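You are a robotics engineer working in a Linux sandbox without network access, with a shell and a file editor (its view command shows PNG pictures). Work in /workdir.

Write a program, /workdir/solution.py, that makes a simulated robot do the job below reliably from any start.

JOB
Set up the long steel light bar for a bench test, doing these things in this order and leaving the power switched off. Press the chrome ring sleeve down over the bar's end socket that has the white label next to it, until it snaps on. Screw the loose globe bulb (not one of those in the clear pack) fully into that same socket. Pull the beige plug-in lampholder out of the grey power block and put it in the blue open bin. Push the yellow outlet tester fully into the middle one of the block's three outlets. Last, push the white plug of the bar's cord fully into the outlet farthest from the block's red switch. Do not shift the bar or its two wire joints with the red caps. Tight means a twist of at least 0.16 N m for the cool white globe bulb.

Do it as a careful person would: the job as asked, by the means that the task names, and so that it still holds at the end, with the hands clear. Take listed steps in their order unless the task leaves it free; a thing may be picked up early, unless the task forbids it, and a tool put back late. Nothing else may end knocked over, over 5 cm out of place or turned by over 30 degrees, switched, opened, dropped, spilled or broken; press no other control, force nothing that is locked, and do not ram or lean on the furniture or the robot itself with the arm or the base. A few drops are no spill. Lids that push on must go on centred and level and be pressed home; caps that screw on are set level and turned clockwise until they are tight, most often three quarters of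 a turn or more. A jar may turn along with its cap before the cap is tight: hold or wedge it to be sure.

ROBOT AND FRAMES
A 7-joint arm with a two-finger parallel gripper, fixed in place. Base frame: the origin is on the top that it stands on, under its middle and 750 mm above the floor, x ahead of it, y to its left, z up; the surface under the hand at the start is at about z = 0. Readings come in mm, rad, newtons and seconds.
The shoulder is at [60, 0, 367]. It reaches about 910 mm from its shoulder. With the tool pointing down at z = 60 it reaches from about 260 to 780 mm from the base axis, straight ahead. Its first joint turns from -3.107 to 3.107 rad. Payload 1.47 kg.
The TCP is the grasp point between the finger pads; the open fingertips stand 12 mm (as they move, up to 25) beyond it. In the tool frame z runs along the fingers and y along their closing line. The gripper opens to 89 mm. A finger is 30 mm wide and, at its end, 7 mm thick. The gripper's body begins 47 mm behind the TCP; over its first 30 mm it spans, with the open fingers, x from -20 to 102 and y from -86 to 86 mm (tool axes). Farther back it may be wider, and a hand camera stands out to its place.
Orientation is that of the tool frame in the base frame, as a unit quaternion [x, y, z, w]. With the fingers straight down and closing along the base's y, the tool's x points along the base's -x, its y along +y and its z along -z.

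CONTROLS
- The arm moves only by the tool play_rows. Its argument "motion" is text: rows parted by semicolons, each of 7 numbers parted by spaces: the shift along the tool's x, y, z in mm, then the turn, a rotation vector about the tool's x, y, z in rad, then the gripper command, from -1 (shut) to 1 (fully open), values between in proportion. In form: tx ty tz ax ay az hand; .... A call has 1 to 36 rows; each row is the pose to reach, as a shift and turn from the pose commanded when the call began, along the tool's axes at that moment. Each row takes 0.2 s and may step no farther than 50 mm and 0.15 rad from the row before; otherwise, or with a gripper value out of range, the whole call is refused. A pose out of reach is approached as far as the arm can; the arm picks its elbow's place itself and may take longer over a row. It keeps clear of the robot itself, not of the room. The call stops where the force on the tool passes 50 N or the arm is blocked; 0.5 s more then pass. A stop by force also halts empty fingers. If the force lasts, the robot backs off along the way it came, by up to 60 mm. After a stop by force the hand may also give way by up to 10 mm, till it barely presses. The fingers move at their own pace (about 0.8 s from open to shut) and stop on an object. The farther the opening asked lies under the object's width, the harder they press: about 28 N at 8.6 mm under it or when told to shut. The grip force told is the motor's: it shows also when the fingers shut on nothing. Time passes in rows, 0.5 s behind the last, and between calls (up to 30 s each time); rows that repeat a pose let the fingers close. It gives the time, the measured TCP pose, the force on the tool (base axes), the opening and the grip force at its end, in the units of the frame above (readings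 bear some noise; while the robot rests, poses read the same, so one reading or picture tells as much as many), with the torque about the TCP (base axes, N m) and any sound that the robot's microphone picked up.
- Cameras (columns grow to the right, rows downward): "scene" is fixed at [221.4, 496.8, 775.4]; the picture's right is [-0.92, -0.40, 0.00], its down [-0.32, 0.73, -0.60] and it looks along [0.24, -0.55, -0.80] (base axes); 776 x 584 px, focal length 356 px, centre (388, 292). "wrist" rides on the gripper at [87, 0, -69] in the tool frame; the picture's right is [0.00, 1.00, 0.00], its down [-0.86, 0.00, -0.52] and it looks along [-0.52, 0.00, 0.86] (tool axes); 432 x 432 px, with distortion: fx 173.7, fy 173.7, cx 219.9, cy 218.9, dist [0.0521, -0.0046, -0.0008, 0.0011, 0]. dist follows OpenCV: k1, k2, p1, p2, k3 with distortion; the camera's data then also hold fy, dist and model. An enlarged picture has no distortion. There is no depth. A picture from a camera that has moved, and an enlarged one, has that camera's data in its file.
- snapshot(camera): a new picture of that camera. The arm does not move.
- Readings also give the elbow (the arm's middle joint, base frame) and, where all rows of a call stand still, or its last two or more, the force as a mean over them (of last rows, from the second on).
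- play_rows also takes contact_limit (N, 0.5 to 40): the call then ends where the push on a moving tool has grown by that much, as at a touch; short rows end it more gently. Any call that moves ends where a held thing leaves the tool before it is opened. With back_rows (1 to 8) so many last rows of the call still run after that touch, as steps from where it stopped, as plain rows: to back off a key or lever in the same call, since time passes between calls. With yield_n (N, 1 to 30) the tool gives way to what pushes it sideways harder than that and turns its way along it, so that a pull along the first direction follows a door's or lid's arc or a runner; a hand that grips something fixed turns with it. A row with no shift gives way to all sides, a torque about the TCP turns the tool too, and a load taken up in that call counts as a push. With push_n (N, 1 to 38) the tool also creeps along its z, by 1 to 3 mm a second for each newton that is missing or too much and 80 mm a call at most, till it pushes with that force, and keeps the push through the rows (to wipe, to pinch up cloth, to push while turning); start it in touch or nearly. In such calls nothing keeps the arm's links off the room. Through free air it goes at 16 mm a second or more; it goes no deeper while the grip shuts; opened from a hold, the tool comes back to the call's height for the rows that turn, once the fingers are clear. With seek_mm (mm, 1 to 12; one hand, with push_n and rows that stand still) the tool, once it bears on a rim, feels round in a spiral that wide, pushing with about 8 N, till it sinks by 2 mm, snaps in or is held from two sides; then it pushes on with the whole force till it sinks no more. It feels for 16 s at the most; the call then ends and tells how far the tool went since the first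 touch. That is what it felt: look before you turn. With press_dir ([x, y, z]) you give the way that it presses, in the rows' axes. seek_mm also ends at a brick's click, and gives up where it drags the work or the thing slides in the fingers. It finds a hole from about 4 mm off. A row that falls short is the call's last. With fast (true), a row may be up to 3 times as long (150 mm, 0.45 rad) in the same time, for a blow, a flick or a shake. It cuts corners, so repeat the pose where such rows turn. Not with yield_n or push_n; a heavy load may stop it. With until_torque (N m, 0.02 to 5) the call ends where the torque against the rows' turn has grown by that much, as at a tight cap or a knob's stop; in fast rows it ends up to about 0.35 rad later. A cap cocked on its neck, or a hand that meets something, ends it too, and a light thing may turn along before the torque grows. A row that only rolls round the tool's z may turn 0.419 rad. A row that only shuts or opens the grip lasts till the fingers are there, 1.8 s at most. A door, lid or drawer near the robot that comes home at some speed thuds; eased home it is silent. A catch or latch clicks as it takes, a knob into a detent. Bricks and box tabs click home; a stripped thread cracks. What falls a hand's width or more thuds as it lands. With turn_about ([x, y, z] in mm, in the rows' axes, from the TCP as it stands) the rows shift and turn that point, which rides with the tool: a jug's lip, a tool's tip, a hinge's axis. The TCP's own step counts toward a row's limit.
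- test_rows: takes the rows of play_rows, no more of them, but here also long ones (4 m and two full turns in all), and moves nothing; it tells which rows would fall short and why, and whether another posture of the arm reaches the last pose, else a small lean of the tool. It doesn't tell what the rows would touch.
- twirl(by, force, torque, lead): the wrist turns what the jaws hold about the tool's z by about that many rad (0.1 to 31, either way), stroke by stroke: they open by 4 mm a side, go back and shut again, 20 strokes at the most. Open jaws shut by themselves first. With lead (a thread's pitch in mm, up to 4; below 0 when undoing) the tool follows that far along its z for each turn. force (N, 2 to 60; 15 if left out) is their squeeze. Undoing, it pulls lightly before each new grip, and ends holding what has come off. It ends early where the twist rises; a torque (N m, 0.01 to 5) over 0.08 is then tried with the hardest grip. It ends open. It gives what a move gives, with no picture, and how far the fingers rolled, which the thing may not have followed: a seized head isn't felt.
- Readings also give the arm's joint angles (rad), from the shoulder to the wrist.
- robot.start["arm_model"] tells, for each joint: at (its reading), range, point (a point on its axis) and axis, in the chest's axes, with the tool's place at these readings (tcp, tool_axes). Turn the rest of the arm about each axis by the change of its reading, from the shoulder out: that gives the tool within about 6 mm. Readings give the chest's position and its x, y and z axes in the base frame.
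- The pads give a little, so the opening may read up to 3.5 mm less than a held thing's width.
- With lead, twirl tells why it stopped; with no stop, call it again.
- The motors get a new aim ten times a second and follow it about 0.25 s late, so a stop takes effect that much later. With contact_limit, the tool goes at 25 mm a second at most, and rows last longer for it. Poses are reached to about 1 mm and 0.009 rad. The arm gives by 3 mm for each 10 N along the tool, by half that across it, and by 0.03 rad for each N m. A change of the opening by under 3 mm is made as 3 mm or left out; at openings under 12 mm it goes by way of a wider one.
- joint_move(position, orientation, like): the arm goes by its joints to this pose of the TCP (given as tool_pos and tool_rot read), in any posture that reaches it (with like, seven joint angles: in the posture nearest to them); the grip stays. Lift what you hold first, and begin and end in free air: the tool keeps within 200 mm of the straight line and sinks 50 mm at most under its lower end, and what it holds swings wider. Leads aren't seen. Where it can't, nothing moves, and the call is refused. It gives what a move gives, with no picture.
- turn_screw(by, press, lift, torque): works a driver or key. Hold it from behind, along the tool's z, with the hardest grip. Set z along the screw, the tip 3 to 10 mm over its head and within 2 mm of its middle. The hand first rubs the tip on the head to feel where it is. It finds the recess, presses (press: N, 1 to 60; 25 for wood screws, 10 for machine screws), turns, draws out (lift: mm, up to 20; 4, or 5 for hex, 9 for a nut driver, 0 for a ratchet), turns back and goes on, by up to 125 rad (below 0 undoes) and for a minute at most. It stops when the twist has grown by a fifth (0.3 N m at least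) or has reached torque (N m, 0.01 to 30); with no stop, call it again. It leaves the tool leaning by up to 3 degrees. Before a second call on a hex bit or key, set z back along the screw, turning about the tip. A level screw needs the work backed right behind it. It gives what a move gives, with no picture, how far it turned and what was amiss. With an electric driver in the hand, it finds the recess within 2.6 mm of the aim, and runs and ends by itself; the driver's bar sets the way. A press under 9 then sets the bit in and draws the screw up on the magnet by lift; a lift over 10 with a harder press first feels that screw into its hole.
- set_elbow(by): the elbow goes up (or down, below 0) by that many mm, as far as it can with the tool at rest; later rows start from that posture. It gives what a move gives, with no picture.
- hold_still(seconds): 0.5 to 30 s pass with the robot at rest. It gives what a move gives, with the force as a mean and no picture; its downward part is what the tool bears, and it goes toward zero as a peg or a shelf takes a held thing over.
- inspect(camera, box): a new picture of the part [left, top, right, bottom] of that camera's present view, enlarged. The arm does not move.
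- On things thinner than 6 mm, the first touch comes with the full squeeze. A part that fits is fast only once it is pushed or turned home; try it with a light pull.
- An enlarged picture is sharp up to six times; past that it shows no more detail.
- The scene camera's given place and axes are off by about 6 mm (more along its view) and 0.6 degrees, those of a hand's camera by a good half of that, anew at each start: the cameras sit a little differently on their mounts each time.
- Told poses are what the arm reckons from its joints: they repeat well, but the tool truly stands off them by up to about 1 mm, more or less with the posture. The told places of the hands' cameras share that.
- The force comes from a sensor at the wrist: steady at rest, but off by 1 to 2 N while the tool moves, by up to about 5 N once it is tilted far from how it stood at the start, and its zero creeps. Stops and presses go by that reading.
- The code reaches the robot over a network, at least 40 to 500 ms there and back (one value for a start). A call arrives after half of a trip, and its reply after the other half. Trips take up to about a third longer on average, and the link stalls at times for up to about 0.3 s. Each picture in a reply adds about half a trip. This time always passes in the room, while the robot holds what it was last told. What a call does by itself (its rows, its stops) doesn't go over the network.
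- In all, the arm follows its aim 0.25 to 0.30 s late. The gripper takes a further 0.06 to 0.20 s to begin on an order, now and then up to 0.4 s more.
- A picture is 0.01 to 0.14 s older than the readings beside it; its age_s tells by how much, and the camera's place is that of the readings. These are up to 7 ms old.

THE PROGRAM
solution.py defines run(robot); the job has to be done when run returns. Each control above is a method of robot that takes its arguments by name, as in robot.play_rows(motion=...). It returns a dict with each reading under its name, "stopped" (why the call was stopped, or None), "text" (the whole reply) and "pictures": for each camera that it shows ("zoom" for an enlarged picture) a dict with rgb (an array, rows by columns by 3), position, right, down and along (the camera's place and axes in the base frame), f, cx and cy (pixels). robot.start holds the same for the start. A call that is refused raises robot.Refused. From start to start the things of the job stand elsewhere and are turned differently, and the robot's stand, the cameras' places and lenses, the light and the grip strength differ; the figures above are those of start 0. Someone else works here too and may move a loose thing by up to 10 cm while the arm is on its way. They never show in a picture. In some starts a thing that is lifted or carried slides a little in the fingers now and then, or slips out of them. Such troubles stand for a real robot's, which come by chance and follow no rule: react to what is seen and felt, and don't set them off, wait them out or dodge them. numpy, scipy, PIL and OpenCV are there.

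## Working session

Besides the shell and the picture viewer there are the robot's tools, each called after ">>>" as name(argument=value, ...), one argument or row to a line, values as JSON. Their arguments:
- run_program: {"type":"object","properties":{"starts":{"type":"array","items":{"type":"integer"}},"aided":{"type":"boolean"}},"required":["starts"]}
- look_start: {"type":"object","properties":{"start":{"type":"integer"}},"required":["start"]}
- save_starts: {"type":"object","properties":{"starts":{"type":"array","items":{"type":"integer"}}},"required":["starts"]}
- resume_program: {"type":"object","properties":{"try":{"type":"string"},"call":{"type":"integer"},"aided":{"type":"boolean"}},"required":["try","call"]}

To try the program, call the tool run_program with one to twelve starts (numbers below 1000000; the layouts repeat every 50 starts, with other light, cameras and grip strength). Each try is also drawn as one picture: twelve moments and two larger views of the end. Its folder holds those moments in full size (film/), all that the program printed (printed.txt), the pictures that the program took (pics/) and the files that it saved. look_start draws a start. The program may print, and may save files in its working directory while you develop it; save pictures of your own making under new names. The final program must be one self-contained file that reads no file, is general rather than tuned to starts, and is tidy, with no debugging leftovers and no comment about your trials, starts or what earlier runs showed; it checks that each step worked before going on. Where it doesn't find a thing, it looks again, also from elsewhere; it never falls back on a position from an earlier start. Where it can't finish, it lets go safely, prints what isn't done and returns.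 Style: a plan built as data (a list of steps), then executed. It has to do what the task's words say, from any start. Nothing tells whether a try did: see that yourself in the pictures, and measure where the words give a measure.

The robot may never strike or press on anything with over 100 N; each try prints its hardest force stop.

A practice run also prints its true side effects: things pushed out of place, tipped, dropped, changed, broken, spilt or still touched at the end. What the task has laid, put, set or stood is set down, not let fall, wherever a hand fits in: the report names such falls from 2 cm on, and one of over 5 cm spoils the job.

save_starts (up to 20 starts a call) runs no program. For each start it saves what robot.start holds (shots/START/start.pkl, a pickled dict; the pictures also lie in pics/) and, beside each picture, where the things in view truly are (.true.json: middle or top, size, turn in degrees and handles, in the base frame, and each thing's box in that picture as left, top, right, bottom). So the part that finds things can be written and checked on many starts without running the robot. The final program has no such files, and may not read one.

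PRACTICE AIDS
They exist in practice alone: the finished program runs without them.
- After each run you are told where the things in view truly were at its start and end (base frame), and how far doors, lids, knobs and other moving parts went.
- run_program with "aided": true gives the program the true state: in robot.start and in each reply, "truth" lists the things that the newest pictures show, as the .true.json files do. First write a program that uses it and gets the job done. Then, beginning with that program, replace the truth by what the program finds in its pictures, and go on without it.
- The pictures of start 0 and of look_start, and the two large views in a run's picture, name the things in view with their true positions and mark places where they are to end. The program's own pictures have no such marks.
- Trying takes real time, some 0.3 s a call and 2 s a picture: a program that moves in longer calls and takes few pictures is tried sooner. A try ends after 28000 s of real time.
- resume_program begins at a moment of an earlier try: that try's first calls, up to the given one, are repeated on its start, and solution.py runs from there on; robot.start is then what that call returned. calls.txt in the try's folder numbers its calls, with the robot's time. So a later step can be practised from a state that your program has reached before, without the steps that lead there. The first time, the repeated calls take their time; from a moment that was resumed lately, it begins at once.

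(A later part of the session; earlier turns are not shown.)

```bash
cd /workdir; cat src/1_geometry* src/2_arm*
```

```text
"""Sets up a steel light bar for a bench test.

The hand camera finds every thing; the arm then works through the list of
steps in build_plan(). Lengths are in mm, forces in N and named angles in
degrees. All places are in the base frame unless a thing's own frame is named.
"""
import itertools
from collections import namedtuple
from contextlib import suppress
from functools import lru_cache, partial

import cv2
import numpy as np
from scipy import ndimage, optimize
from scipy.spatial.transform import Rotation

UP = np.array([0.0, 0.0, 1.0])
norm = np.linalg.norm


class Trouble(Exception):
    """Something did not go as it should; the step may be tried again."""


class OutOfReach(Trouble):
    """The arm has no way to a pose."""


class Moved(Trouble):
    """A thing is not where it was seen."""


class BadHold(Trouble):
    """A thing has to be laid down and taken anew."""


# ---------------------------------------------------------------- geometry

def unit(v):
    v = np.asarray(v, float)
    return v / np.maximum(norm(v, axis=-1, keepdims=True), 1e-9)


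def level(azimuth):
    """The level direction with this azimuth."""
    return np.array([np.cos(np.radians(azimuth)), np.sin(np.radians(azimuth)), 0.0])


def azimuth_of(v):
    return np.degrees(np.arctan2(v[1], v[0]))


def turn(axis, angle):
    return cv2.Rodrigues(unit(axis) * np.radians(angle))[0]


def turn_vector(R):
    return Rotation.from_matrix(R).as_rotvec()


def axes_from(z, x):
    """The rotation with this z axis whose x axis lies nearest to x."""
    z = unit(z)
    x = unit(x - z * (z @ x))
    return np.column_stack([x, np.cross(z, x), z])


def pointing_down(azimuth, tilt=0.0):
    """Tool axes with the camera on the side of azimuth and the fingers tilted to that side."""
    return turn(UP, azimuth) @ turn([0, 1, 0], -tilt) @ np.diag([1.0, -1.0, -1.0])


def grid(*spans):
    return np.array(list(itertools.product(*spans)), float)


class Pose:
    """A position and a rotation. Calling it takes points from its frame to the outer one."""

    def __init__(self, p=(0, 0, 0), R=np.eye(3)):
        self.p, self.R = np.array(p, float), np.array(R, float)

    def __call__(self, points):
        return np.asarray(points, float) @ self.R.T + self.p

    def __matmul__(self, other):
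        return Pose(self(other.p), self.R @ other.R)

    def local(self, points):
        return (np.asarray(points, float) - self.p) @ self.R

    def inverse(self):
        return Pose(-self.p @ self.R, self.R.T)

    def moved(self, shift):
        return Pose(self.p + shift, self.R)

    def raised(self, height):
        return self.moved(height * UP)

    def backed(self, distance):
        return self.moved(-distance * self.R[:, 2])

    def angle_to(self, other):
        return np.degrees(norm(turn_vector(self.R.T @ other.R)))

    def is_like(self, other):
        return norm(self.p - other.p) < 10 and self.angle_to(other) < 10

    @property
    def yaw(self):
        return azimuth_of(self.R[:, 0])


def standing(x, y, z=0.0, yaw=0.0):
    return Pose([x, y, z], turn(UP, yaw))


def curve(start, points, end, step=50):
    """Poses from start to end by way of some points, turning evenly as they go."""
    corners = np.array([start.p, *points, end.p])
    marks = np.r_[0, np.cumsum(norm(np.diff(corners, axis=0), axis=1) + 1e-6)]
    whole = turn_vector(start.R.T @ end.R)
    return [Pose([np.interp(share * marks[-1], marks, values) for values in corners.T],
                 start.R @ Rotation.from_rotvec(share * whole).as_matrix())
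            for share in np.linspace(0, 1, int(max(marks[-1] / step, norm(whole) / 0.3)) + 2)[1:]]


# ---------------------------------------------------------------- the arm and the room

FULL_OPENING = 88.9
WRIST_LENGTH = 247.0        # from the TCP back to the wrist's bend
ELBOW_RANGE = 0.82, 3.06    # rad; it jams where stretched straight, and the arm meets itself where folded


def tip_length(width):
    """How far the fingertips stand beyond the TCP at this opening."""
    return np.sqrt(55 ** 2 - (width / 2 - 9) ** 2) - 30


@lru_cache(maxsize=None)
def hand_points(opening):
    """Points along the edges of the fingers, their links, the gripper's body and the camera, in the tool frame."""
    half, tip, knuckle = opening / 2, tip_length(opening), (52 + 0.39 * opening, -42 - 0.3 * opening)
    edges = [[(x, half + 7, tip), (x, half + 13, tip - 10), (x, half + 13, tip - 43)] for x in (-16, 0, 16)]
    edges += [[(x, half + 13, tip - 43), (x, *knuckle), (x, 50, -90)] for x in (-7, 7)]
    edges += [[(-33, 45, -150), (-20, 50, -48), (30, 50, -48), (37, 45, -150)], [(0, 50, -48), (0, 52, -170)],
              [(-20, 15, -48), (-57, 18, -83), (-57, 18, -120)],
              [(30, 15, -48), (80, 21, -76), (98, 21, -65), (110, 21, -87), (90, 21, -101), (37, 15, -128)]]
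    points = np.vstack([np.linspace(a, b, int(norm(np.subtract(b, a)) / 25) + 2)
                        for edge in edges for a, b in zip(edge, edge[1:])])
    return np.unique(np.vstack([points, points * (1, -1, 1)]), axis=0)


class Kinematics:
    """Joint angles to tool pose and back."""

    def __init__(self, start):
        model, chest = start["arm_model"], np.array(start["chest position"])
        self.rest = np.array(model["at"])
        self.low, self.high = np.array(model["range"]).T
        self.low[3], self.high[3] = ELBOW_RANGE
        self.points, self.axes = np.array(model["point"]) + chest, unit(model["axis"])
        self.tool = Pose(np.array(model["tcp"]) + chest, np.array(model["tool_axes"]).T)
        self.shoulder = self.points[1]

    def forward(self, q):
        """The tool's pose, and a point and the direction of each joint's axis."""
        turns = Rotation.from_rotvec(self.axes * (q - self.rest)[:, None]).as_matrix()
        R, t = np.eye(3), np.zeros(3)
        points, axes = np.empty((2, 7, 3))
        for i in range(7):
            points[i], axes[i] = R @ self.points[i] + t, R @ self.axes[i]
            R = R @ turns[i]
            t = points[i] - R @ self.points[i]
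        return Pose(t, R) @ self.tool, points, axes

    def solve(self, pose, q):
        """The posture near q that reaches the pose with the elbow up, or None."""
        for attempt in range(45):
            tool, points, axes = self.forward(q)
            miss = np.r_[(pose.p - tool.p) / 300, cv2.Rodrigues(pose.R @ tool.R.T)[0].ravel()]
            jacobian = np.vstack([np.cross(axes, tool.p - points).T / 300, axes.T])
            inverse = np.linalg.solve(jacobian @ jacobian.T + 1e-3 * np.eye(6), jacobian).T
            step = inverse @ miss
            if attempt < 25:
                ease = np.clip(q, self.low + 0.3, self.high - 0.3) - q
                ease[2] -= 0.5 * q[2]
                step += 0.8 * (ease - inverse @ jacobian @ ease)
            size = np.abs(step).max()
            if size < 0.01 and np.abs(miss).max() < 0.002:
                return q
            q = np.clip(q + step * min(1, 0.5 / max(size, 1e-9)), self.low + 0.03, self.high - 0.03)
        return None

    def place(self, q, point):
        """The posture near q, with the wrist as it is, that brings the TCP to a point."""
        q = q.copy()
        for _ in range(8):
            tool, points, axes = self.forward(q)
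            jacobian = np.cross(axes, tool.p - points).T[:, :4] / 300
            step = jacobian.T @ np.linalg.solve(jacobian @ jacobian.T + 0.01 * np.eye(3), (point - tool.p) / 300)
            q[:4] += np.clip(step, -0.3, 0.3)
            q = np.clip(q, self.low + 0.05, self.high - 0.05)
        return q

    def postures(self, pose):
        """The different postures that reach a pose."""
        wrist = pose.backed(WRIST_LENGTH).p - self.shoulder
        found = []
        if norm(wrist) > 780:
            return found
        for twist, bend in (0, 1.2), (1.3, 1.0), (-1.3, 1.0), (0, -0.6):
            seed = np.array([np.arctan2(wrist[1], wrist[0]), 0, 0, 2.1, twist, bend, 0])
            x = self.forward(seed)[0].R.T @ pose.R[:, 0]
            roll = np.arctan2(x[1], x[0])
            for seed[6] in [roll] if abs(roll) < 2.2 else [2.6, -2.6]:
                q = self.solve(pose, seed.copy())
                if q is not None and all(np.abs(q - other).max() > 0.3 for other in found):
                    found.append(q)
        return found

    def strain(self, q):
        """Grows toward the joints' ends, with a swung-out elbow and with the wrist bent backward."""
        room = np.minimum(q - self.low, self.high - q)
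        room[3] += 0.25
        return (12 * (np.maximum(0.5 - room, 0) ** 2).sum() + 0.5 * q[2] ** 2 + 0.25 * q[4] ** 2 + 0.1 * q[6] ** 2
                + 4 * np.clip(-q[5], 0, 0.6))


class Room:
    """What the arm has to keep clear of, as named boxes with rounded edges."""

    def __init__(self):
        self.solids = {}
        self.put("table", Pose(), (-2000, -2000, -100), (2000, 2000, 0))

    def put(self, name, pose, low, high, rounding=0.0):
        self.solids[name] = pose, np.array(low, float), np.array(high, float), rounding

    def remove(self, name):
        self.solids.pop(name, None)

    def gap_to(self, name, points):
        """Each point's distance from one solid."""
        return self.gaps(points, skip=set(self.solids) - {name})

    def gaps(self, points, skip=()):
        """Each point's distance from the nearest solid."""
        poses, low, high, rounding = zip(*(solid for name, solid in self.solids.items() if name not in skip))
        local = (np.atleast_2d(points) - np.array([[pose.p] for pose in poses])) @ np.array([pose.R for pose in poses])
        beyond = np.maximum(np.array(low)[:, None] - local, local - np.array(high)[:, None])
        gaps = norm(np.maximum(beyond, 0), axis=2) + np.minimum(beyond.max(axis=2), 0)
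        return (gaps - np.array(rounding)[:, None]).min(axis=0).reshape(np.shape(points)[:-1])


class Arm:
    """Plans and makes the moves, and keeps the newest readings."""

    def __init__(self, robot):
        self.robot, self.kin, self.room = robot, Kinematics(robot.start), Room()
        self.sounds, self.refused = "", []
        self.take(robot.start)
        self.aim = self.pose    # the pose last commanded
        self.opening = self.width if self.reply["finger_force"] < 5 else 0.0
        self.room.put("column", Pose(self.kin.shoulder), (0, 0, -400), (0, 0, 30), 70)
        self.room.put("stand", Pose(), (-145, -218, 0), (135, 218, 100))
        for side, y in ("left", 170), ("right", -170):
            self.room.put(f"{side} post", Pose((-105, y, 0)), (0, 0, 0), (0, 0, 950), 30)

    def take(self, reply):
        self.reply = reply
        self.pose = Pose(reply["tool_pos"], Rotation.from_quat(reply["tool_rot"]).as_matrix())
        self.q, self.width = np.array(reply["joint angles"]), reply["gripper_width"]
        self.force, self.moment = np.array(reply["contact_force"]), np.array(reply["moment"])
        self.sounds += "".join(line for line in reply["text"].splitlines() if line.startswith("heard"))
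        return reply

    # Planning

    def hand_gap(self, pose, opening, skip=()):
        """The least distance between the hand and the room; fingertips may go near the table."""
        points = hand_points(round(opening))
        gaps = self.room.gaps(pose(points), (*skip, "table"))
        wrist = self.room.gaps(pose([(0, 0, -z) for z in (160, 190, 220, WRIST_LENGTH)]), skip) - 44
        return min(gaps.min(), wrist.min(), pose(points[points[:, 2] < -35])[:, 2].min())

    def link_gap(self, q, skip=()):
        """The least distance between the forearm and the room."""
        points = self.kin.forward(q)[1]
        forearm = np.linspace(points[3], points[4], 7)
        return min(self.room.gaps(forearm[:4], (*skip, "column")).min(),
                   self.room.gaps(forearm[4:], skip).min()) - 55

    def rate(self, path, opening, skip=()):
        """The cost and the first posture of the best way to follow these poses in one go."""
        best = np.inf, None
        gap = min(self.hand_gap(pose, opening, skip) for pose in path if pose is not self.pose)
        if gap < 3:
            return best
        for first in [self.q] if path[0] is self.pose else self.kin.postures(path[0]):
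            if any(np.abs(first - q).max() < 0.15 for q in self.refused):
                continue
            q, worst, least = first, 0.0, gap
            for pose in path:
                before, q = q, self.kin.solve(pose, q)
                if q is None or np.abs(q - before).max() > 1.7:
                    break
                worst, least = max(worst, self.kin.strain(q)), min(least, self.link_gap(q, skip) + 3)
            else:
                cost = worst + max(0.0, 20 - least) / 10 + 0.02 * ((first - self.q) ** 2).sum()
                if least >= 3 and cost < best[0]:
                    best = cost, first
        return best

    def choose(self, options, opening, skip=(), good=0.5):
        """Picks among (penalty, paths, label); gives the label, its very first pose and the posture there.

        Every path of an option has to be within reach. A cost within `good` of
        the best that could still come ends the search.
        """
        best = np.inf, None
        for penalty, paths, label in sorted(options, key=lambda option: option[0]):
            if penalty + good >= best[0]:
                break
            total, postures = penalty, []
            for path in paths:
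                cost, q = self.rate(path, opening, skip)
                total += cost / len(paths)
                postures.append(q)
                if total >= best[0]:
                    break
            else:
                best = total, label, paths[0][0], postures[0]
        if best[1] is None:
            raise OutOfReach("there is no way to reach it")
        return best[1:]

    def leant(self, tips, R, axis=None):
        """The tool with its fingertips at a point, leant about an axis as far as the arm's reach calls for."""
        axis = np.cross(UP, tips - self.kin.shoulder) if axis is None else axis
        for lean in sorted(range(-60, 61, 3), key=abs):
            tool = Pose(tips, turn(axis, lean) @ R).backed(tip_length(18)).raised(15 * abs(level(lean)[1]))
            if 290 < norm(tool.backed(WRIST_LENGTH).p - self.kin.shoulder) < 680:
                break
        return tool

    def travel_gap(self, q):
        tool = self.kin.forward(q)[0]
        load = self.room.gaps(tool([(0, 0, 30)]))[0] - 35
        return min(self.hand_gap(tool, self.width), self.link_gap(q), load)

    def is_free(self, stops):
        """Whether the joints can go straight from each of these postures to the next."""
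        way = np.vstack([np.linspace(a, b, int(np.abs(b - a).max() / 0.1) + 3)[1:] for a, b in zip(stops, stops[1:])])
        ends = [(q, self.travel_gap(q) - 4) for q in (stops[0], stops[-1])]
        return all(self.travel_gap(q) >= min(25, *(gap + 15 * np.abs(q - end).max() for end, gap in ends))
                   for q in way[:-1])

    def detours(self, a, b):
        """Lists of postures by which the arm might go from a to b, the plainest first."""
        def shifted(q, height, inward=0):
            tool = self.kin.forward(q)[0]
            found = self.kin.solve(tool.moved(height * UP - inward * level(azimuth_of(tool.p))), q)
            return q - (0, height / 400, 0, 0, 0, 0, 0) if found is None else found

        def arched(height):
            start, end = (self.kin.forward(q)[0].p for q in (a, b))
            return [self.kin.place(a + share * (b - a),
                                   start + share * (end - start) + height * np.sqrt(np.sin(np.pi * share)) * UP)
                    for share in np.linspace(0, 1, 7)[1:-1]]

        def tucked(q):
            return np.array([q[0], -0.45, 0, 2.6, 0, 1.0, q[6]])

        def swung(q, to):
            return np.r_[to[0], q[1:]]

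        middle = (a + b) / 2
        if self.opening == 0 and np.abs(b - a)[:6].max() > 0.6:     # what is carried stays low and on course
            yield from map(arched, (0, 30, 60, 100, 140))
        yield []
        for height in 50, 110, 180:
            yield [shifted(middle, height)]
            yield [shifted(a, height), shifted(b, height)]
            yield arched(height)
        yield [shifted(a, -70, 130)]
        yield [tucked(middle)]
        yield [swung(a, b)]
        yield [swung(b, a)]
        yield [shifted(a, 110), tucked(middle), shifted(b, 110)]
        yield [shifted(a, 110), tucked(a), tucked(b), shifted(b, 110)]
        scatter, limits = np.random.default_rng(0).normal, (self.kin.low + 0.1, self.kin.high - 0.1)
        for height in 60, 120:
            above = shifted(a, height), shifted(b, height)
            for spread in np.linspace(0.2, 0.6, 40):
                yield [above[0], np.clip(scatter((middle + tucked(middle)) / 2, 0.4), *limits), above[1]]
                yield [np.clip(scatter(q, spread), *limits) for q in (a, b)]

    def route(self, goal):
        """Postures that lead to the goal through free air."""
        for between in self.detours(self.q, goal):
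            stops = [self.q, *between, goal]
            if self.is_free(stops):
                return stops
        raise OutOfReach("there is no free way for the arm")

    # Moving

    def approach(self, options, opening, skip=()):
        """Travels to the beginning of the best option that there is a way to, and gives its label."""
        for _ in range(5):
            label, pose, posture = self.choose(options, opening, skip)
            try:
                self.travel(pose, posture)
                return label
            except OutOfReach:
                self.refused.append(posture)
        raise OutOfReach("there is no free way for the arm")

    def travel(self, pose, goal):
        """Goes through free air to a pose, in the given posture."""
        stops = self.route(goal)
        postures = [q for a, b in zip(stops, stops[1:])
                    for q in np.linspace(a, b, int(np.abs(b - a)[:6].max() / 0.6) + 2)[1:]]
        for q in postures:
            tool = pose if q is postures[-1] else self.kin.forward(q)[0]
            quaternion = Rotation.from_matrix(tool.R).as_quat()
            try:
                self.take(self.robot.joint_move(position=tool.p.tolist(), orientation=quaternion.tolist(),
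                                                like=q.tolist()))
                self.aim = self.pose if self.reply["stopped"] else tool
            except self.robot.Refused as refusal:
                way = [self.pose, *curve(self.pose, [], tool)]
                if self.rate(way, self.width)[1] is None:
                    raise OutOfReach(f"a move was refused: {refusal}") from None
                self.line(tool, stride=25)
            if self.reply["stopped"]:
                raise Trouble(f"a move was stopped: {self.reply['stopped']}")

    def play(self, rows, **options):
        """Plays rows of a shift and a turn along the tool's axes; tells whether they were stopped."""
        hand = np.clip(2 * self.opening / FULL_OPENING - 1, -1, 1)
        motion = "; ".join(" ".join(f"{value:.5f}" for value in (*row, hand)) for row in rows)
        reply = self.take(self.robot.play_rows(motion=motion, **options))
        end = self.aim @ Pose(rows[-1][:3], Rotation.from_rotvec(rows[-1][3:]).as_matrix())
        short = "out of reach" in reply["text"]
        self.aim = self.pose if reply["stopped"] or short or "push_n" in options else end
        if short and not reply["stopped"] and norm(self.pose.p - end.p) > 3:
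            raise Trouble("the arm fell short of a pose")
        return bool(reply["stopped"])

    def line(self, pose, stride=40.0, touch=None):
        """Goes straight to a pose. With touch, a push of that size ends it; tells whether one did."""
        options = {"contact_limit": touch} if touch else {}
        while True:
            end = np.r_[self.aim.local(pose.p), turn_vector(self.aim.R.T @ pose.R)]
            if norm(end[:3]) < 0.2 and norm(end[3:]) < 0.003:
                return False
            count = int(max(norm(end[:3]) / stride, norm(end[3:]) / min(0.13, stride / 150))) + 1
            stopped = self.play(np.linspace(np.zeros(6), end, count + 1)[1:37], **options)
            if stopped or count <= 36:
                return stopped

    def settle(self, pose):
        """In free air, takes out what is left between the tool and a pose close by."""
        self.line(pose, stride=10)
        for _ in range(3):
            if norm(self.pose.p - pose.p) > 1.2 or self.pose.angle_to(pose) > 0.8:
                self.aim = self.pose
                self.line(pose, stride=10)

    def grip(self, opening):
        """Sets the opening (0 shuts the fingers on what lies between them) and gives the width."""
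        self.opening = opening
        self.play(np.zeros((2, 6)))
        return self.width

    def nudge(self, shift, **options):
        """One row that shifts the tool's aim; tells whether it was stopped."""
        return self.play([np.r_[shift @ self.aim.R, 0, 0, 0]], **options)

    def press(self, most):
        """Pushes straight down, ever harder, till the force is `most`.

        The arm bends aside under the load, so its aim is led the other way.
        """
        place, idle = self.pose.p.copy(), self.force[2]
        for _ in range(60):
            load, bend = self.force[2] - idle, self.aim.p - self.pose.p
            step = np.clip((most - load) / 4, 1.0, 1.5)
            aside = 0.8 * (place - self.pose.p) + step * bend / max(-bend[2], 3)
            if load >= most or self.nudge(np.r_[np.clip(aside[:2], -2, 2), -step]):
                return

    def add_load(self, share):
        """Changes the present push by a share of itself."""
        self.nudge(share * (self.aim.p - self.pose.p))

    def listen(self):
        self.sounds = ""

    def heard(self, sound):
        """Whether this sound has come since the last listen()."""
        return sound in self.sounds
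```

```bash
cd /workdir; cat src/5_bench*
```

```text
# ---------------------------------------------------------------- looking, taking and laying down

HOVER = 70.0                # how far a thing is lifted to be carried
Hold = namedtuple("Hold", "pose width opening squeeze penalty")     # pose: the tool's, in the thing's frame

# Furniture and clutter as (low corner, high corner, rounding), from the table under the block's origin.
FURNITURE = {
    "wall": ((440, -2000, 0), (900, 2000, 2000), 0),
    "shelf": ((190, -2000, 640), (900, 60, 900), 0),
    "brackets": ((300, -2000, 470), (900, 0, 900), 0),
    "cabinet": ((-400, -1200, 0), (900, -420, 340), 0),
    "mirror": ((335, 205, 0), (900, 1000, 600), 0),
    "lamp": ((142, 801, 400), (142, 1100, 400), 100),
    "dish": ((265, 5, 0), (435, 75, 42), 0),
    "dish, across": ((315, -45, 0), (385, 125, 42), 0),
    "dish, between": ((283, -27, 0), (417, 107, 42), 0),
    "pen": ((85, -90, 0), (105, 80, 19), 0),
    "screwdriver": ((85, -320, 0), (125, -140, 31), 0),
    "block": ((-31, -250, 0), (31, 79, BLOCK_TOP), 0),
}
LOOKOUTS = [(130, -200), (130, 50), (130, 300), (130, 550), (-130, 570), (-40, 300)]
SPARE_PLACES = [(180, 300), (190, 230), (110, 270), (120, 190), (200, 160), (230, 340), (110, 350), (190, 530)]


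def round_holds(height, width, opening, squeeze=0.0, tilts=(0,)):
    """Holds from above for an upright round thing, with the TCP this far over its origin."""
    return [Hold(Pose(height * UP, pointing_down(azimuth, tilt)), width, opening, squeeze, abs(tilt) / 10)
            for tilt in tilts for azimuth in range(0, 360, 20)]


def flat_hold(angle, side, tips, width, opening, roll=0.0, penalty=0.0):
    """A hold across a thing's y, the fingers pointing at an angle from its x toward its z.

    tips is the (x, z) of the fingertips; side puts the camera on one side or the other.
    """
    R = turn([0, 1, 0], -angle)
    pose = Pose((tips[0], 0, tips[1]), axes_from(R[:, 0], side * R[:, 2])).backed(tip_length(width))
    return Hold(Pose(R=turn([1, 0, 0], roll)) @ pose, width, opening, 0.0, penalty)


def taking(grasp):
    """The tool's way to a grasp and up from it."""
    return [grasp.backed(50).raised(60), grasp.backed(50), grasp, grasp.raised(HOVER)]


def leaving(grasp):
    return taking(grasp)[::-1]


def turned(pose, step=20):
    """A pose in all its turns about the upright."""
    return [Pose(pose.p, turn(UP, yaw) @ pose.R) for yaw in range(0, 360, step)]


def rest_of(thing, pose):
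    """Which of its rests a thing is in."""
    return max(thing.rests, key=lambda rest: rest.R[2] @ pose.R[2])


class Bench:
    """The robot at the bench: what it has found there, and how it handles loose things."""

    def __init__(self, robot):
        self.arm = Arm(robot)
        self.eye, self.room = Eye(self.arm), self.arm.room
        self.block = self.floor = self.bar = None
        self.places = {}        # where each loose thing was last seen
        self.laid = []          # the poses that things have been laid down in
        self.missed = []        # the grasps that have failed since the last good one
        self.load = None        # the thing in the hand,
        self.hold = None        # how it was taken,
        self.held = None        # and its pose in the tool frame

    # Looking

    def go(self, poses):
        """Travels to the best of some (penalty, pose) that the arm finds a way to."""
        self.arm.approach([(cost, [[pose]], pose) for cost, pose in poses], self.arm.width)

    def overlook(self, azimuth):
        """Brings the hand high over the table, at about this azimuth."""
        below = self.arm.kin.shoulder * (1, 1, 0)
        self.go([(abs(aside) / 15 + out / 60 + lower / 60,
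                  Pose(below + (334 + out) * level(azimuth + aside) + (311 - lower) * UP,
                       pointing_down(azimuth + aside, 15)))
                 for aside in (0, 10, -10, 20, -20) for out in (0, 60) for lower in (0, 40, 80, 120)])

    def look_at(self, point, distance, slant=10, swing=0):
        """Brings the camera before a point, slanted from the side that lies `swing` off the far one."""
        if not self.load and self.arm.opening < 50:
            self.arm.grip(60)
        azimuth = azimuth_of(point - self.arm.kin.shoulder) + swing
        self.go([(abs(aside) / 60 + abs(over) / 15 + farther / 30,
                  self.eye.pose_to_see(point, distance + farther, azimuth + aside, slant + over))
                 for aside in range(-150, 181, 30) for over in (0, 10, 20, 30, -15, -30, -45) for farther in (0, 60)])

    def on_bench(self, point):
        x, y, _ = self.floor.local(point)
        return -330 < x < 320 and -420 < y < 720 and self.room.gap_to("stand", point) > 0

    def note(self, thing, pose):
        """Keeps a thing's place, and keeps the arm clear of it."""
        self.places[thing.name] = pose
        self.room.put(thing.name, pose, *thing.bulk)

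    def forget(self, thing):
        del self.places[thing.name]
        self.room.remove(thing.name)

    def find(self, thing, near):
        """Where a loose thing lies: sought where it was last seen, or near a point, then everywhere."""
        last = self.places.get(thing.name)
        if last and (pose := self.examine(thing, last.p)):
            return pose
        start = near if last is None else last.p
        lookouts = sorted((self.floor([x, y, 0]) for x, y in LOOKOUTS), key=lambda point: norm(point - start))
        for centre in [start, *lookouts]:
            centre = np.r_[centre[:2], thing.rests[0].p[2]]
            try:
                self.look_at(centre, 300)
            except OutOfReach:
                continue
            views = [self.eye.zoom(centre, 140)] if thing.colour is BRASS else [self.eye.wide()]
            for match in search(thing, views, centre, 280, self.on_bench)[:2]:
                if match.score > 0.6 * thing.least and (pose := self.examine(thing, match.pose.p)):
                    return pose
        raise Trouble(f"the {thing.name} is not to be found")

    def examine(self, thing, point):
        """A close look from above at what may be the thing; gives its pose or None."""
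        for _ in range(2):
            try:
                self.look_at(point, 130 + 1.5 * thing.radius, slant=0)
            except OutOfReach:
                break
            view = self.eye.zoom(point, thing.radius + 25)
            best = best_of(search(thing, [view], point, 20, self.on_bench))
            if thing is TESTER and best.score > thing.least and (best.score < 0.6 or best.pose.p[2] > 20):
                best = self.study(thing, best.pose.p, view)
            if best.score < thing.least:
                break
            if norm((best.pose.p - point)[:2]) < 22:
                self.note(thing, best.pose)
                return best.pose
            point = best.pose.p
        return None

    def study(self, thing, point, view):
        """Adds views from two sides, for a thing that may stand on end or have fallen onto something."""
        views, point = [view], np.r_[point[:2], 35]
        for swing in 45, -45:
            with suppress(OutOfReach):
                self.look_at(point, 220, 35, swing)
                views.append(self.eye.zoom(point, thing.radius + 35))
        resting = best_of(search(thing, views, point, 20, self.on_bench))
        if resting.score > 0.5:
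            return resting
        anyhow = search_anyhow(thing, views, point)
        return anyhow if anyhow.score > 1.2 * resting.score else resting

    def track(self, thing, pose, share=0.75):
        """The thing's exact pose if it still lies about there, by a share of its least score; else None."""
        twist = 0 if thing.colour is None else 8
        view = self.eye.zoom(pose.p, thing.radius + 5)
        best = fit(thing.outline, [view], pose, (4, 4, 0, 0, 0, twist), 1.5, keep=2)[0]
        if best.score < share * thing.least or thing is TESTER and not label_fits(view, best.pose):
            return None
        self.note(thing, best.pose)
        return best.pose

    def stands_in(self, thing, seat):
        """Whether a thing that was let go or lost over a seat is seen to stand in it."""
        last = self.places.get(thing.name)
        if self.load or last is None or norm((last.p - seat.p)[:2]) > 25:
            return False
        self.look_at(seat.p, 190, slant=30)
        view = self.eye.zoom(seat.p, thing.radius + 15)
        best = fit(thing.outline, [view], seat.raised(7), (3, 3, 9, 0, 0, 0), 1.5)[0]
        if best.score < (1.2 if thing is TESTER else 0.7) * thing.least:
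            return False
        self.note(thing, best.pose)
        return True

    # Taking

    def pick(self, thing, holds, then=lambda grasp: [], skip=()):
        """Goes to a thing at its noted place and shuts the fingers on it, in the best of some holds.

        `then` gives the poses that the tool has to reach after the lift.
        """
        arm, pose = self.arm, self.places[thing.name]
        options = [(hold.penalty, [taking(pose @ hold.pose) + then(pose @ hold.pose)], hold) for hold in holds
                   if sum(map((pose @ hold.pose).is_like, self.missed)) < 2]
        self.hold = hold = arm.approach(options, holds[0].opening, [thing.name, *skip])
        self.missed = [*self.missed[-11:], pose @ hold.pose]
        arm.grip(hold.opening)
        for stop in 0, 1:
            arm.line(taking(pose @ hold.pose)[stop])
            pose = self.track(thing, pose)
            if pose is None:
                raise Moved(f"the {thing.name} is no longer where it was")
        way = taking(pose @ hold.pose)
        arm.settle(way[1])
        if arm.line(way[2], stride=8, touch=5) and norm(arm.pose.p - way[2].p) > (7 if thing is PLUG else 3):
            arm.line(way[1])
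            raise Moved(f"the fingers met something on the way to the {thing.name}")
        if abs(arm.grip(hold.squeeze) - hold.width) > 4:
            arm.grip(hold.opening)
            arm.line(way[1])
            raise Moved(f"the fingers did not shut on the {thing.name}")
        self.missed.clear()
        self.room.remove(thing.name)
        self.load, self.hold = thing, hold._replace(width=arm.width)
        self.held = hold.pose.inverse().moved((pose.p - (arm.pose @ hold.pose.inverse()).p) @ arm.pose.R * (1, 0, 1))

    def still_held(self):
        """Tells whether the thing is still in the hand; if not, notes where it was lost."""
        if self.load and self.arm.width < self.hold.width - 4:
            below = (self.arm.pose @ self.held).p * (1, 1, 0)
            self.places[self.load.name], self.load = self.load.rests[0].moved(below), None
        return self.load is not None

    def check_hold(self):
        name = self.load.name
        if not self.still_held():
            raise Trouble(f"the {name} slipped out of the fingers")

    def lift(self, height=HOVER):
        self.arm.line(self.arm.pose.raised(height), stride=20)
        self.check_hold()

    def follow_slide(self):
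        """Looks at the held thing, and takes into account how it has slid in the fingers."""
        thing, tool = self.load, self.arm.pose
        view = self.eye.zoom(tool(self.held.p), thing.radius + 5)
        view.clear[:] = 1       # what lies between the fingers is never hidden by them
        upright, across = axes_from(-UP, np.cross(UP, tool.R[:, 1])), 0 if thing.colour is None else 12
        straight, tipped = (fit(thing.outline, [view], tool @ self.held, (across, 1, 12, 0, tip, 0), 1.5,
                                axes=upright, keep=8)[0] for tip in (0, 15))
        best = tipped if tipped.score > 1.15 * straight.score else straight
        if best.score < 0.8 * thing.least:
            raise BadHold(f"the {thing.name} does not sit well in the fingers")
        now = tool.inverse() @ best.pose
        now.p[1] = self.held.p[1]
        if best is tipped or norm(now.p - self.held.p) > 2:
            self.held = now

    # Laying down

    def tool_for(self, pose):
        """The tool's pose that puts the held thing in this pose."""
        return pose @ self.held.inverse()

    def tow(self, way):
        """Takes the held thing along straight lines through some poses of the tool."""
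        for pose in way:
            stopped = self.arm.line(pose, stride=15)
            self.check_hold()
            if stopped:
                raise Trouble(f"the {self.load.name} is caught on something")

    def carry(self, targets, then=lambda pose: [], skip=(), lead=HOVER * UP):
        """Takes the held thing over the best of some (penalty, pose), and gives that pose.

        It stops short of that pose by `lead`. `then` gives further ways of the tool that have
        to be open with the thing there.
        """
        options = [(cost, [[self.tool_for(pose).moved(lead), *leaving(self.tool_for(pose))[1:]], *then(pose)], pose)
                   for cost, pose in targets]
        try:
            return self.arm.approach(options, self.hold.opening, skip)
        finally:
            self.check_hold()

    def line_up(self, pose, height):
        """Holds the thing exactly this far over a pose."""
        self.arm.line(self.tool_for(pose).raised(height + 10), stride=20, touch=4)
        self.check_hold()
        self.follow_slide()
        self.arm.line(self.tool_for(pose).raised(height), stride=10, touch=3)
        self.arm.settle(self.tool_for(pose).raised(height))

    def touch_down(self, pose, force=2.5, beyond=10):
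        """Lowers the thing till it bears; gives how far over the pose that is."""
        tool = self.tool_for(pose)
        self.arm.line(tool.raised(-beyond), stride=2, touch=force)
        self.check_hold()
        return self.arm.pose.p[2] - tool.p[2]

    def slide_over(self, pose):
        """Brings the thing over a pose at its present height."""
        tool = self.tool_for(pose)
        self.arm.settle(Pose(np.r_[tool.p[:2], self.arm.pose.p[2]], tool.R))

    def sink_into(self, seat, play):
        """Lowers the thing onto a round seat, and tries a little aside for as long as it bears on the rim."""
        lowest = np.inf
        for shift in [0, *(size * level(azimuth) for size in (play, 2 * play) for azimuth in range(0, 720, 144))]:
            self.slide_over(seat.moved(shift))
            height = self.touch_down(seat.moved(shift), force=3)
            if height < 5:
                return
            if height < lowest - 3:
                seat, lowest = seat.moved(shift), height
            self.arm.nudge(5 * UP)
        raise BadHold(f"the {self.load.name} keeps catching on the socket's rim")

    def let_go(self):
        """Opens the fingers and draws them back and up; gives the pose that the thing was left in."""
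        arm, pose = self.arm, self.arm.pose @ self.held
        arm.grip(self.hold.opening)
        self.note(self.load, pose)
        self.load = None
        for stop in leaving(arm.pose)[2:]:
            arm.line(stop, stride=25)
        return pose

    def set_down(self, pose):
        """Lowers the held thing to a pose on the table and leaves it there."""
        thing = self.load
        self.arm.line(self.tool_for(pose).raised(20), stride=20, touch=4)
        self.check_hold()
        self.touch_down(pose)
        self.laid.append(pose)
        left = self.let_go()
        self.note(thing, Pose(np.r_[left.p[:2], pose.p[2]], pose.R))

    def wear(self, pose):
        """A penalty for laying a thing as it has been laid before, which did not get it further."""
        return 2 * sum(map(pose.is_like, self.laid))

    def spare_poses(self, rest):
        """Poses in a rest on the free part of the table, as (penalty, pose)."""
        places = [self.floor([x, y, 0]) for x, y in SPARE_PLACES]
        free = [place for place in places if self.room.gaps(place[None], skip=["table"])[0] > 55]
        return [(i / 5 + self.wear(pose), pose)
                for i, place in enumerate(free) for pose in turned(rest.moved(place), 30)]

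    def lay(self, rest, next_holds=()):
        """Sets the held thing down on a free place, so that one can take it in the next hold."""
        def retaking(pose):
            return [taking(pose @ hold.pose) for hold in next_holds[:1]]

        self.set_down(self.carry(self.spare_poses(rest), retaking))
```

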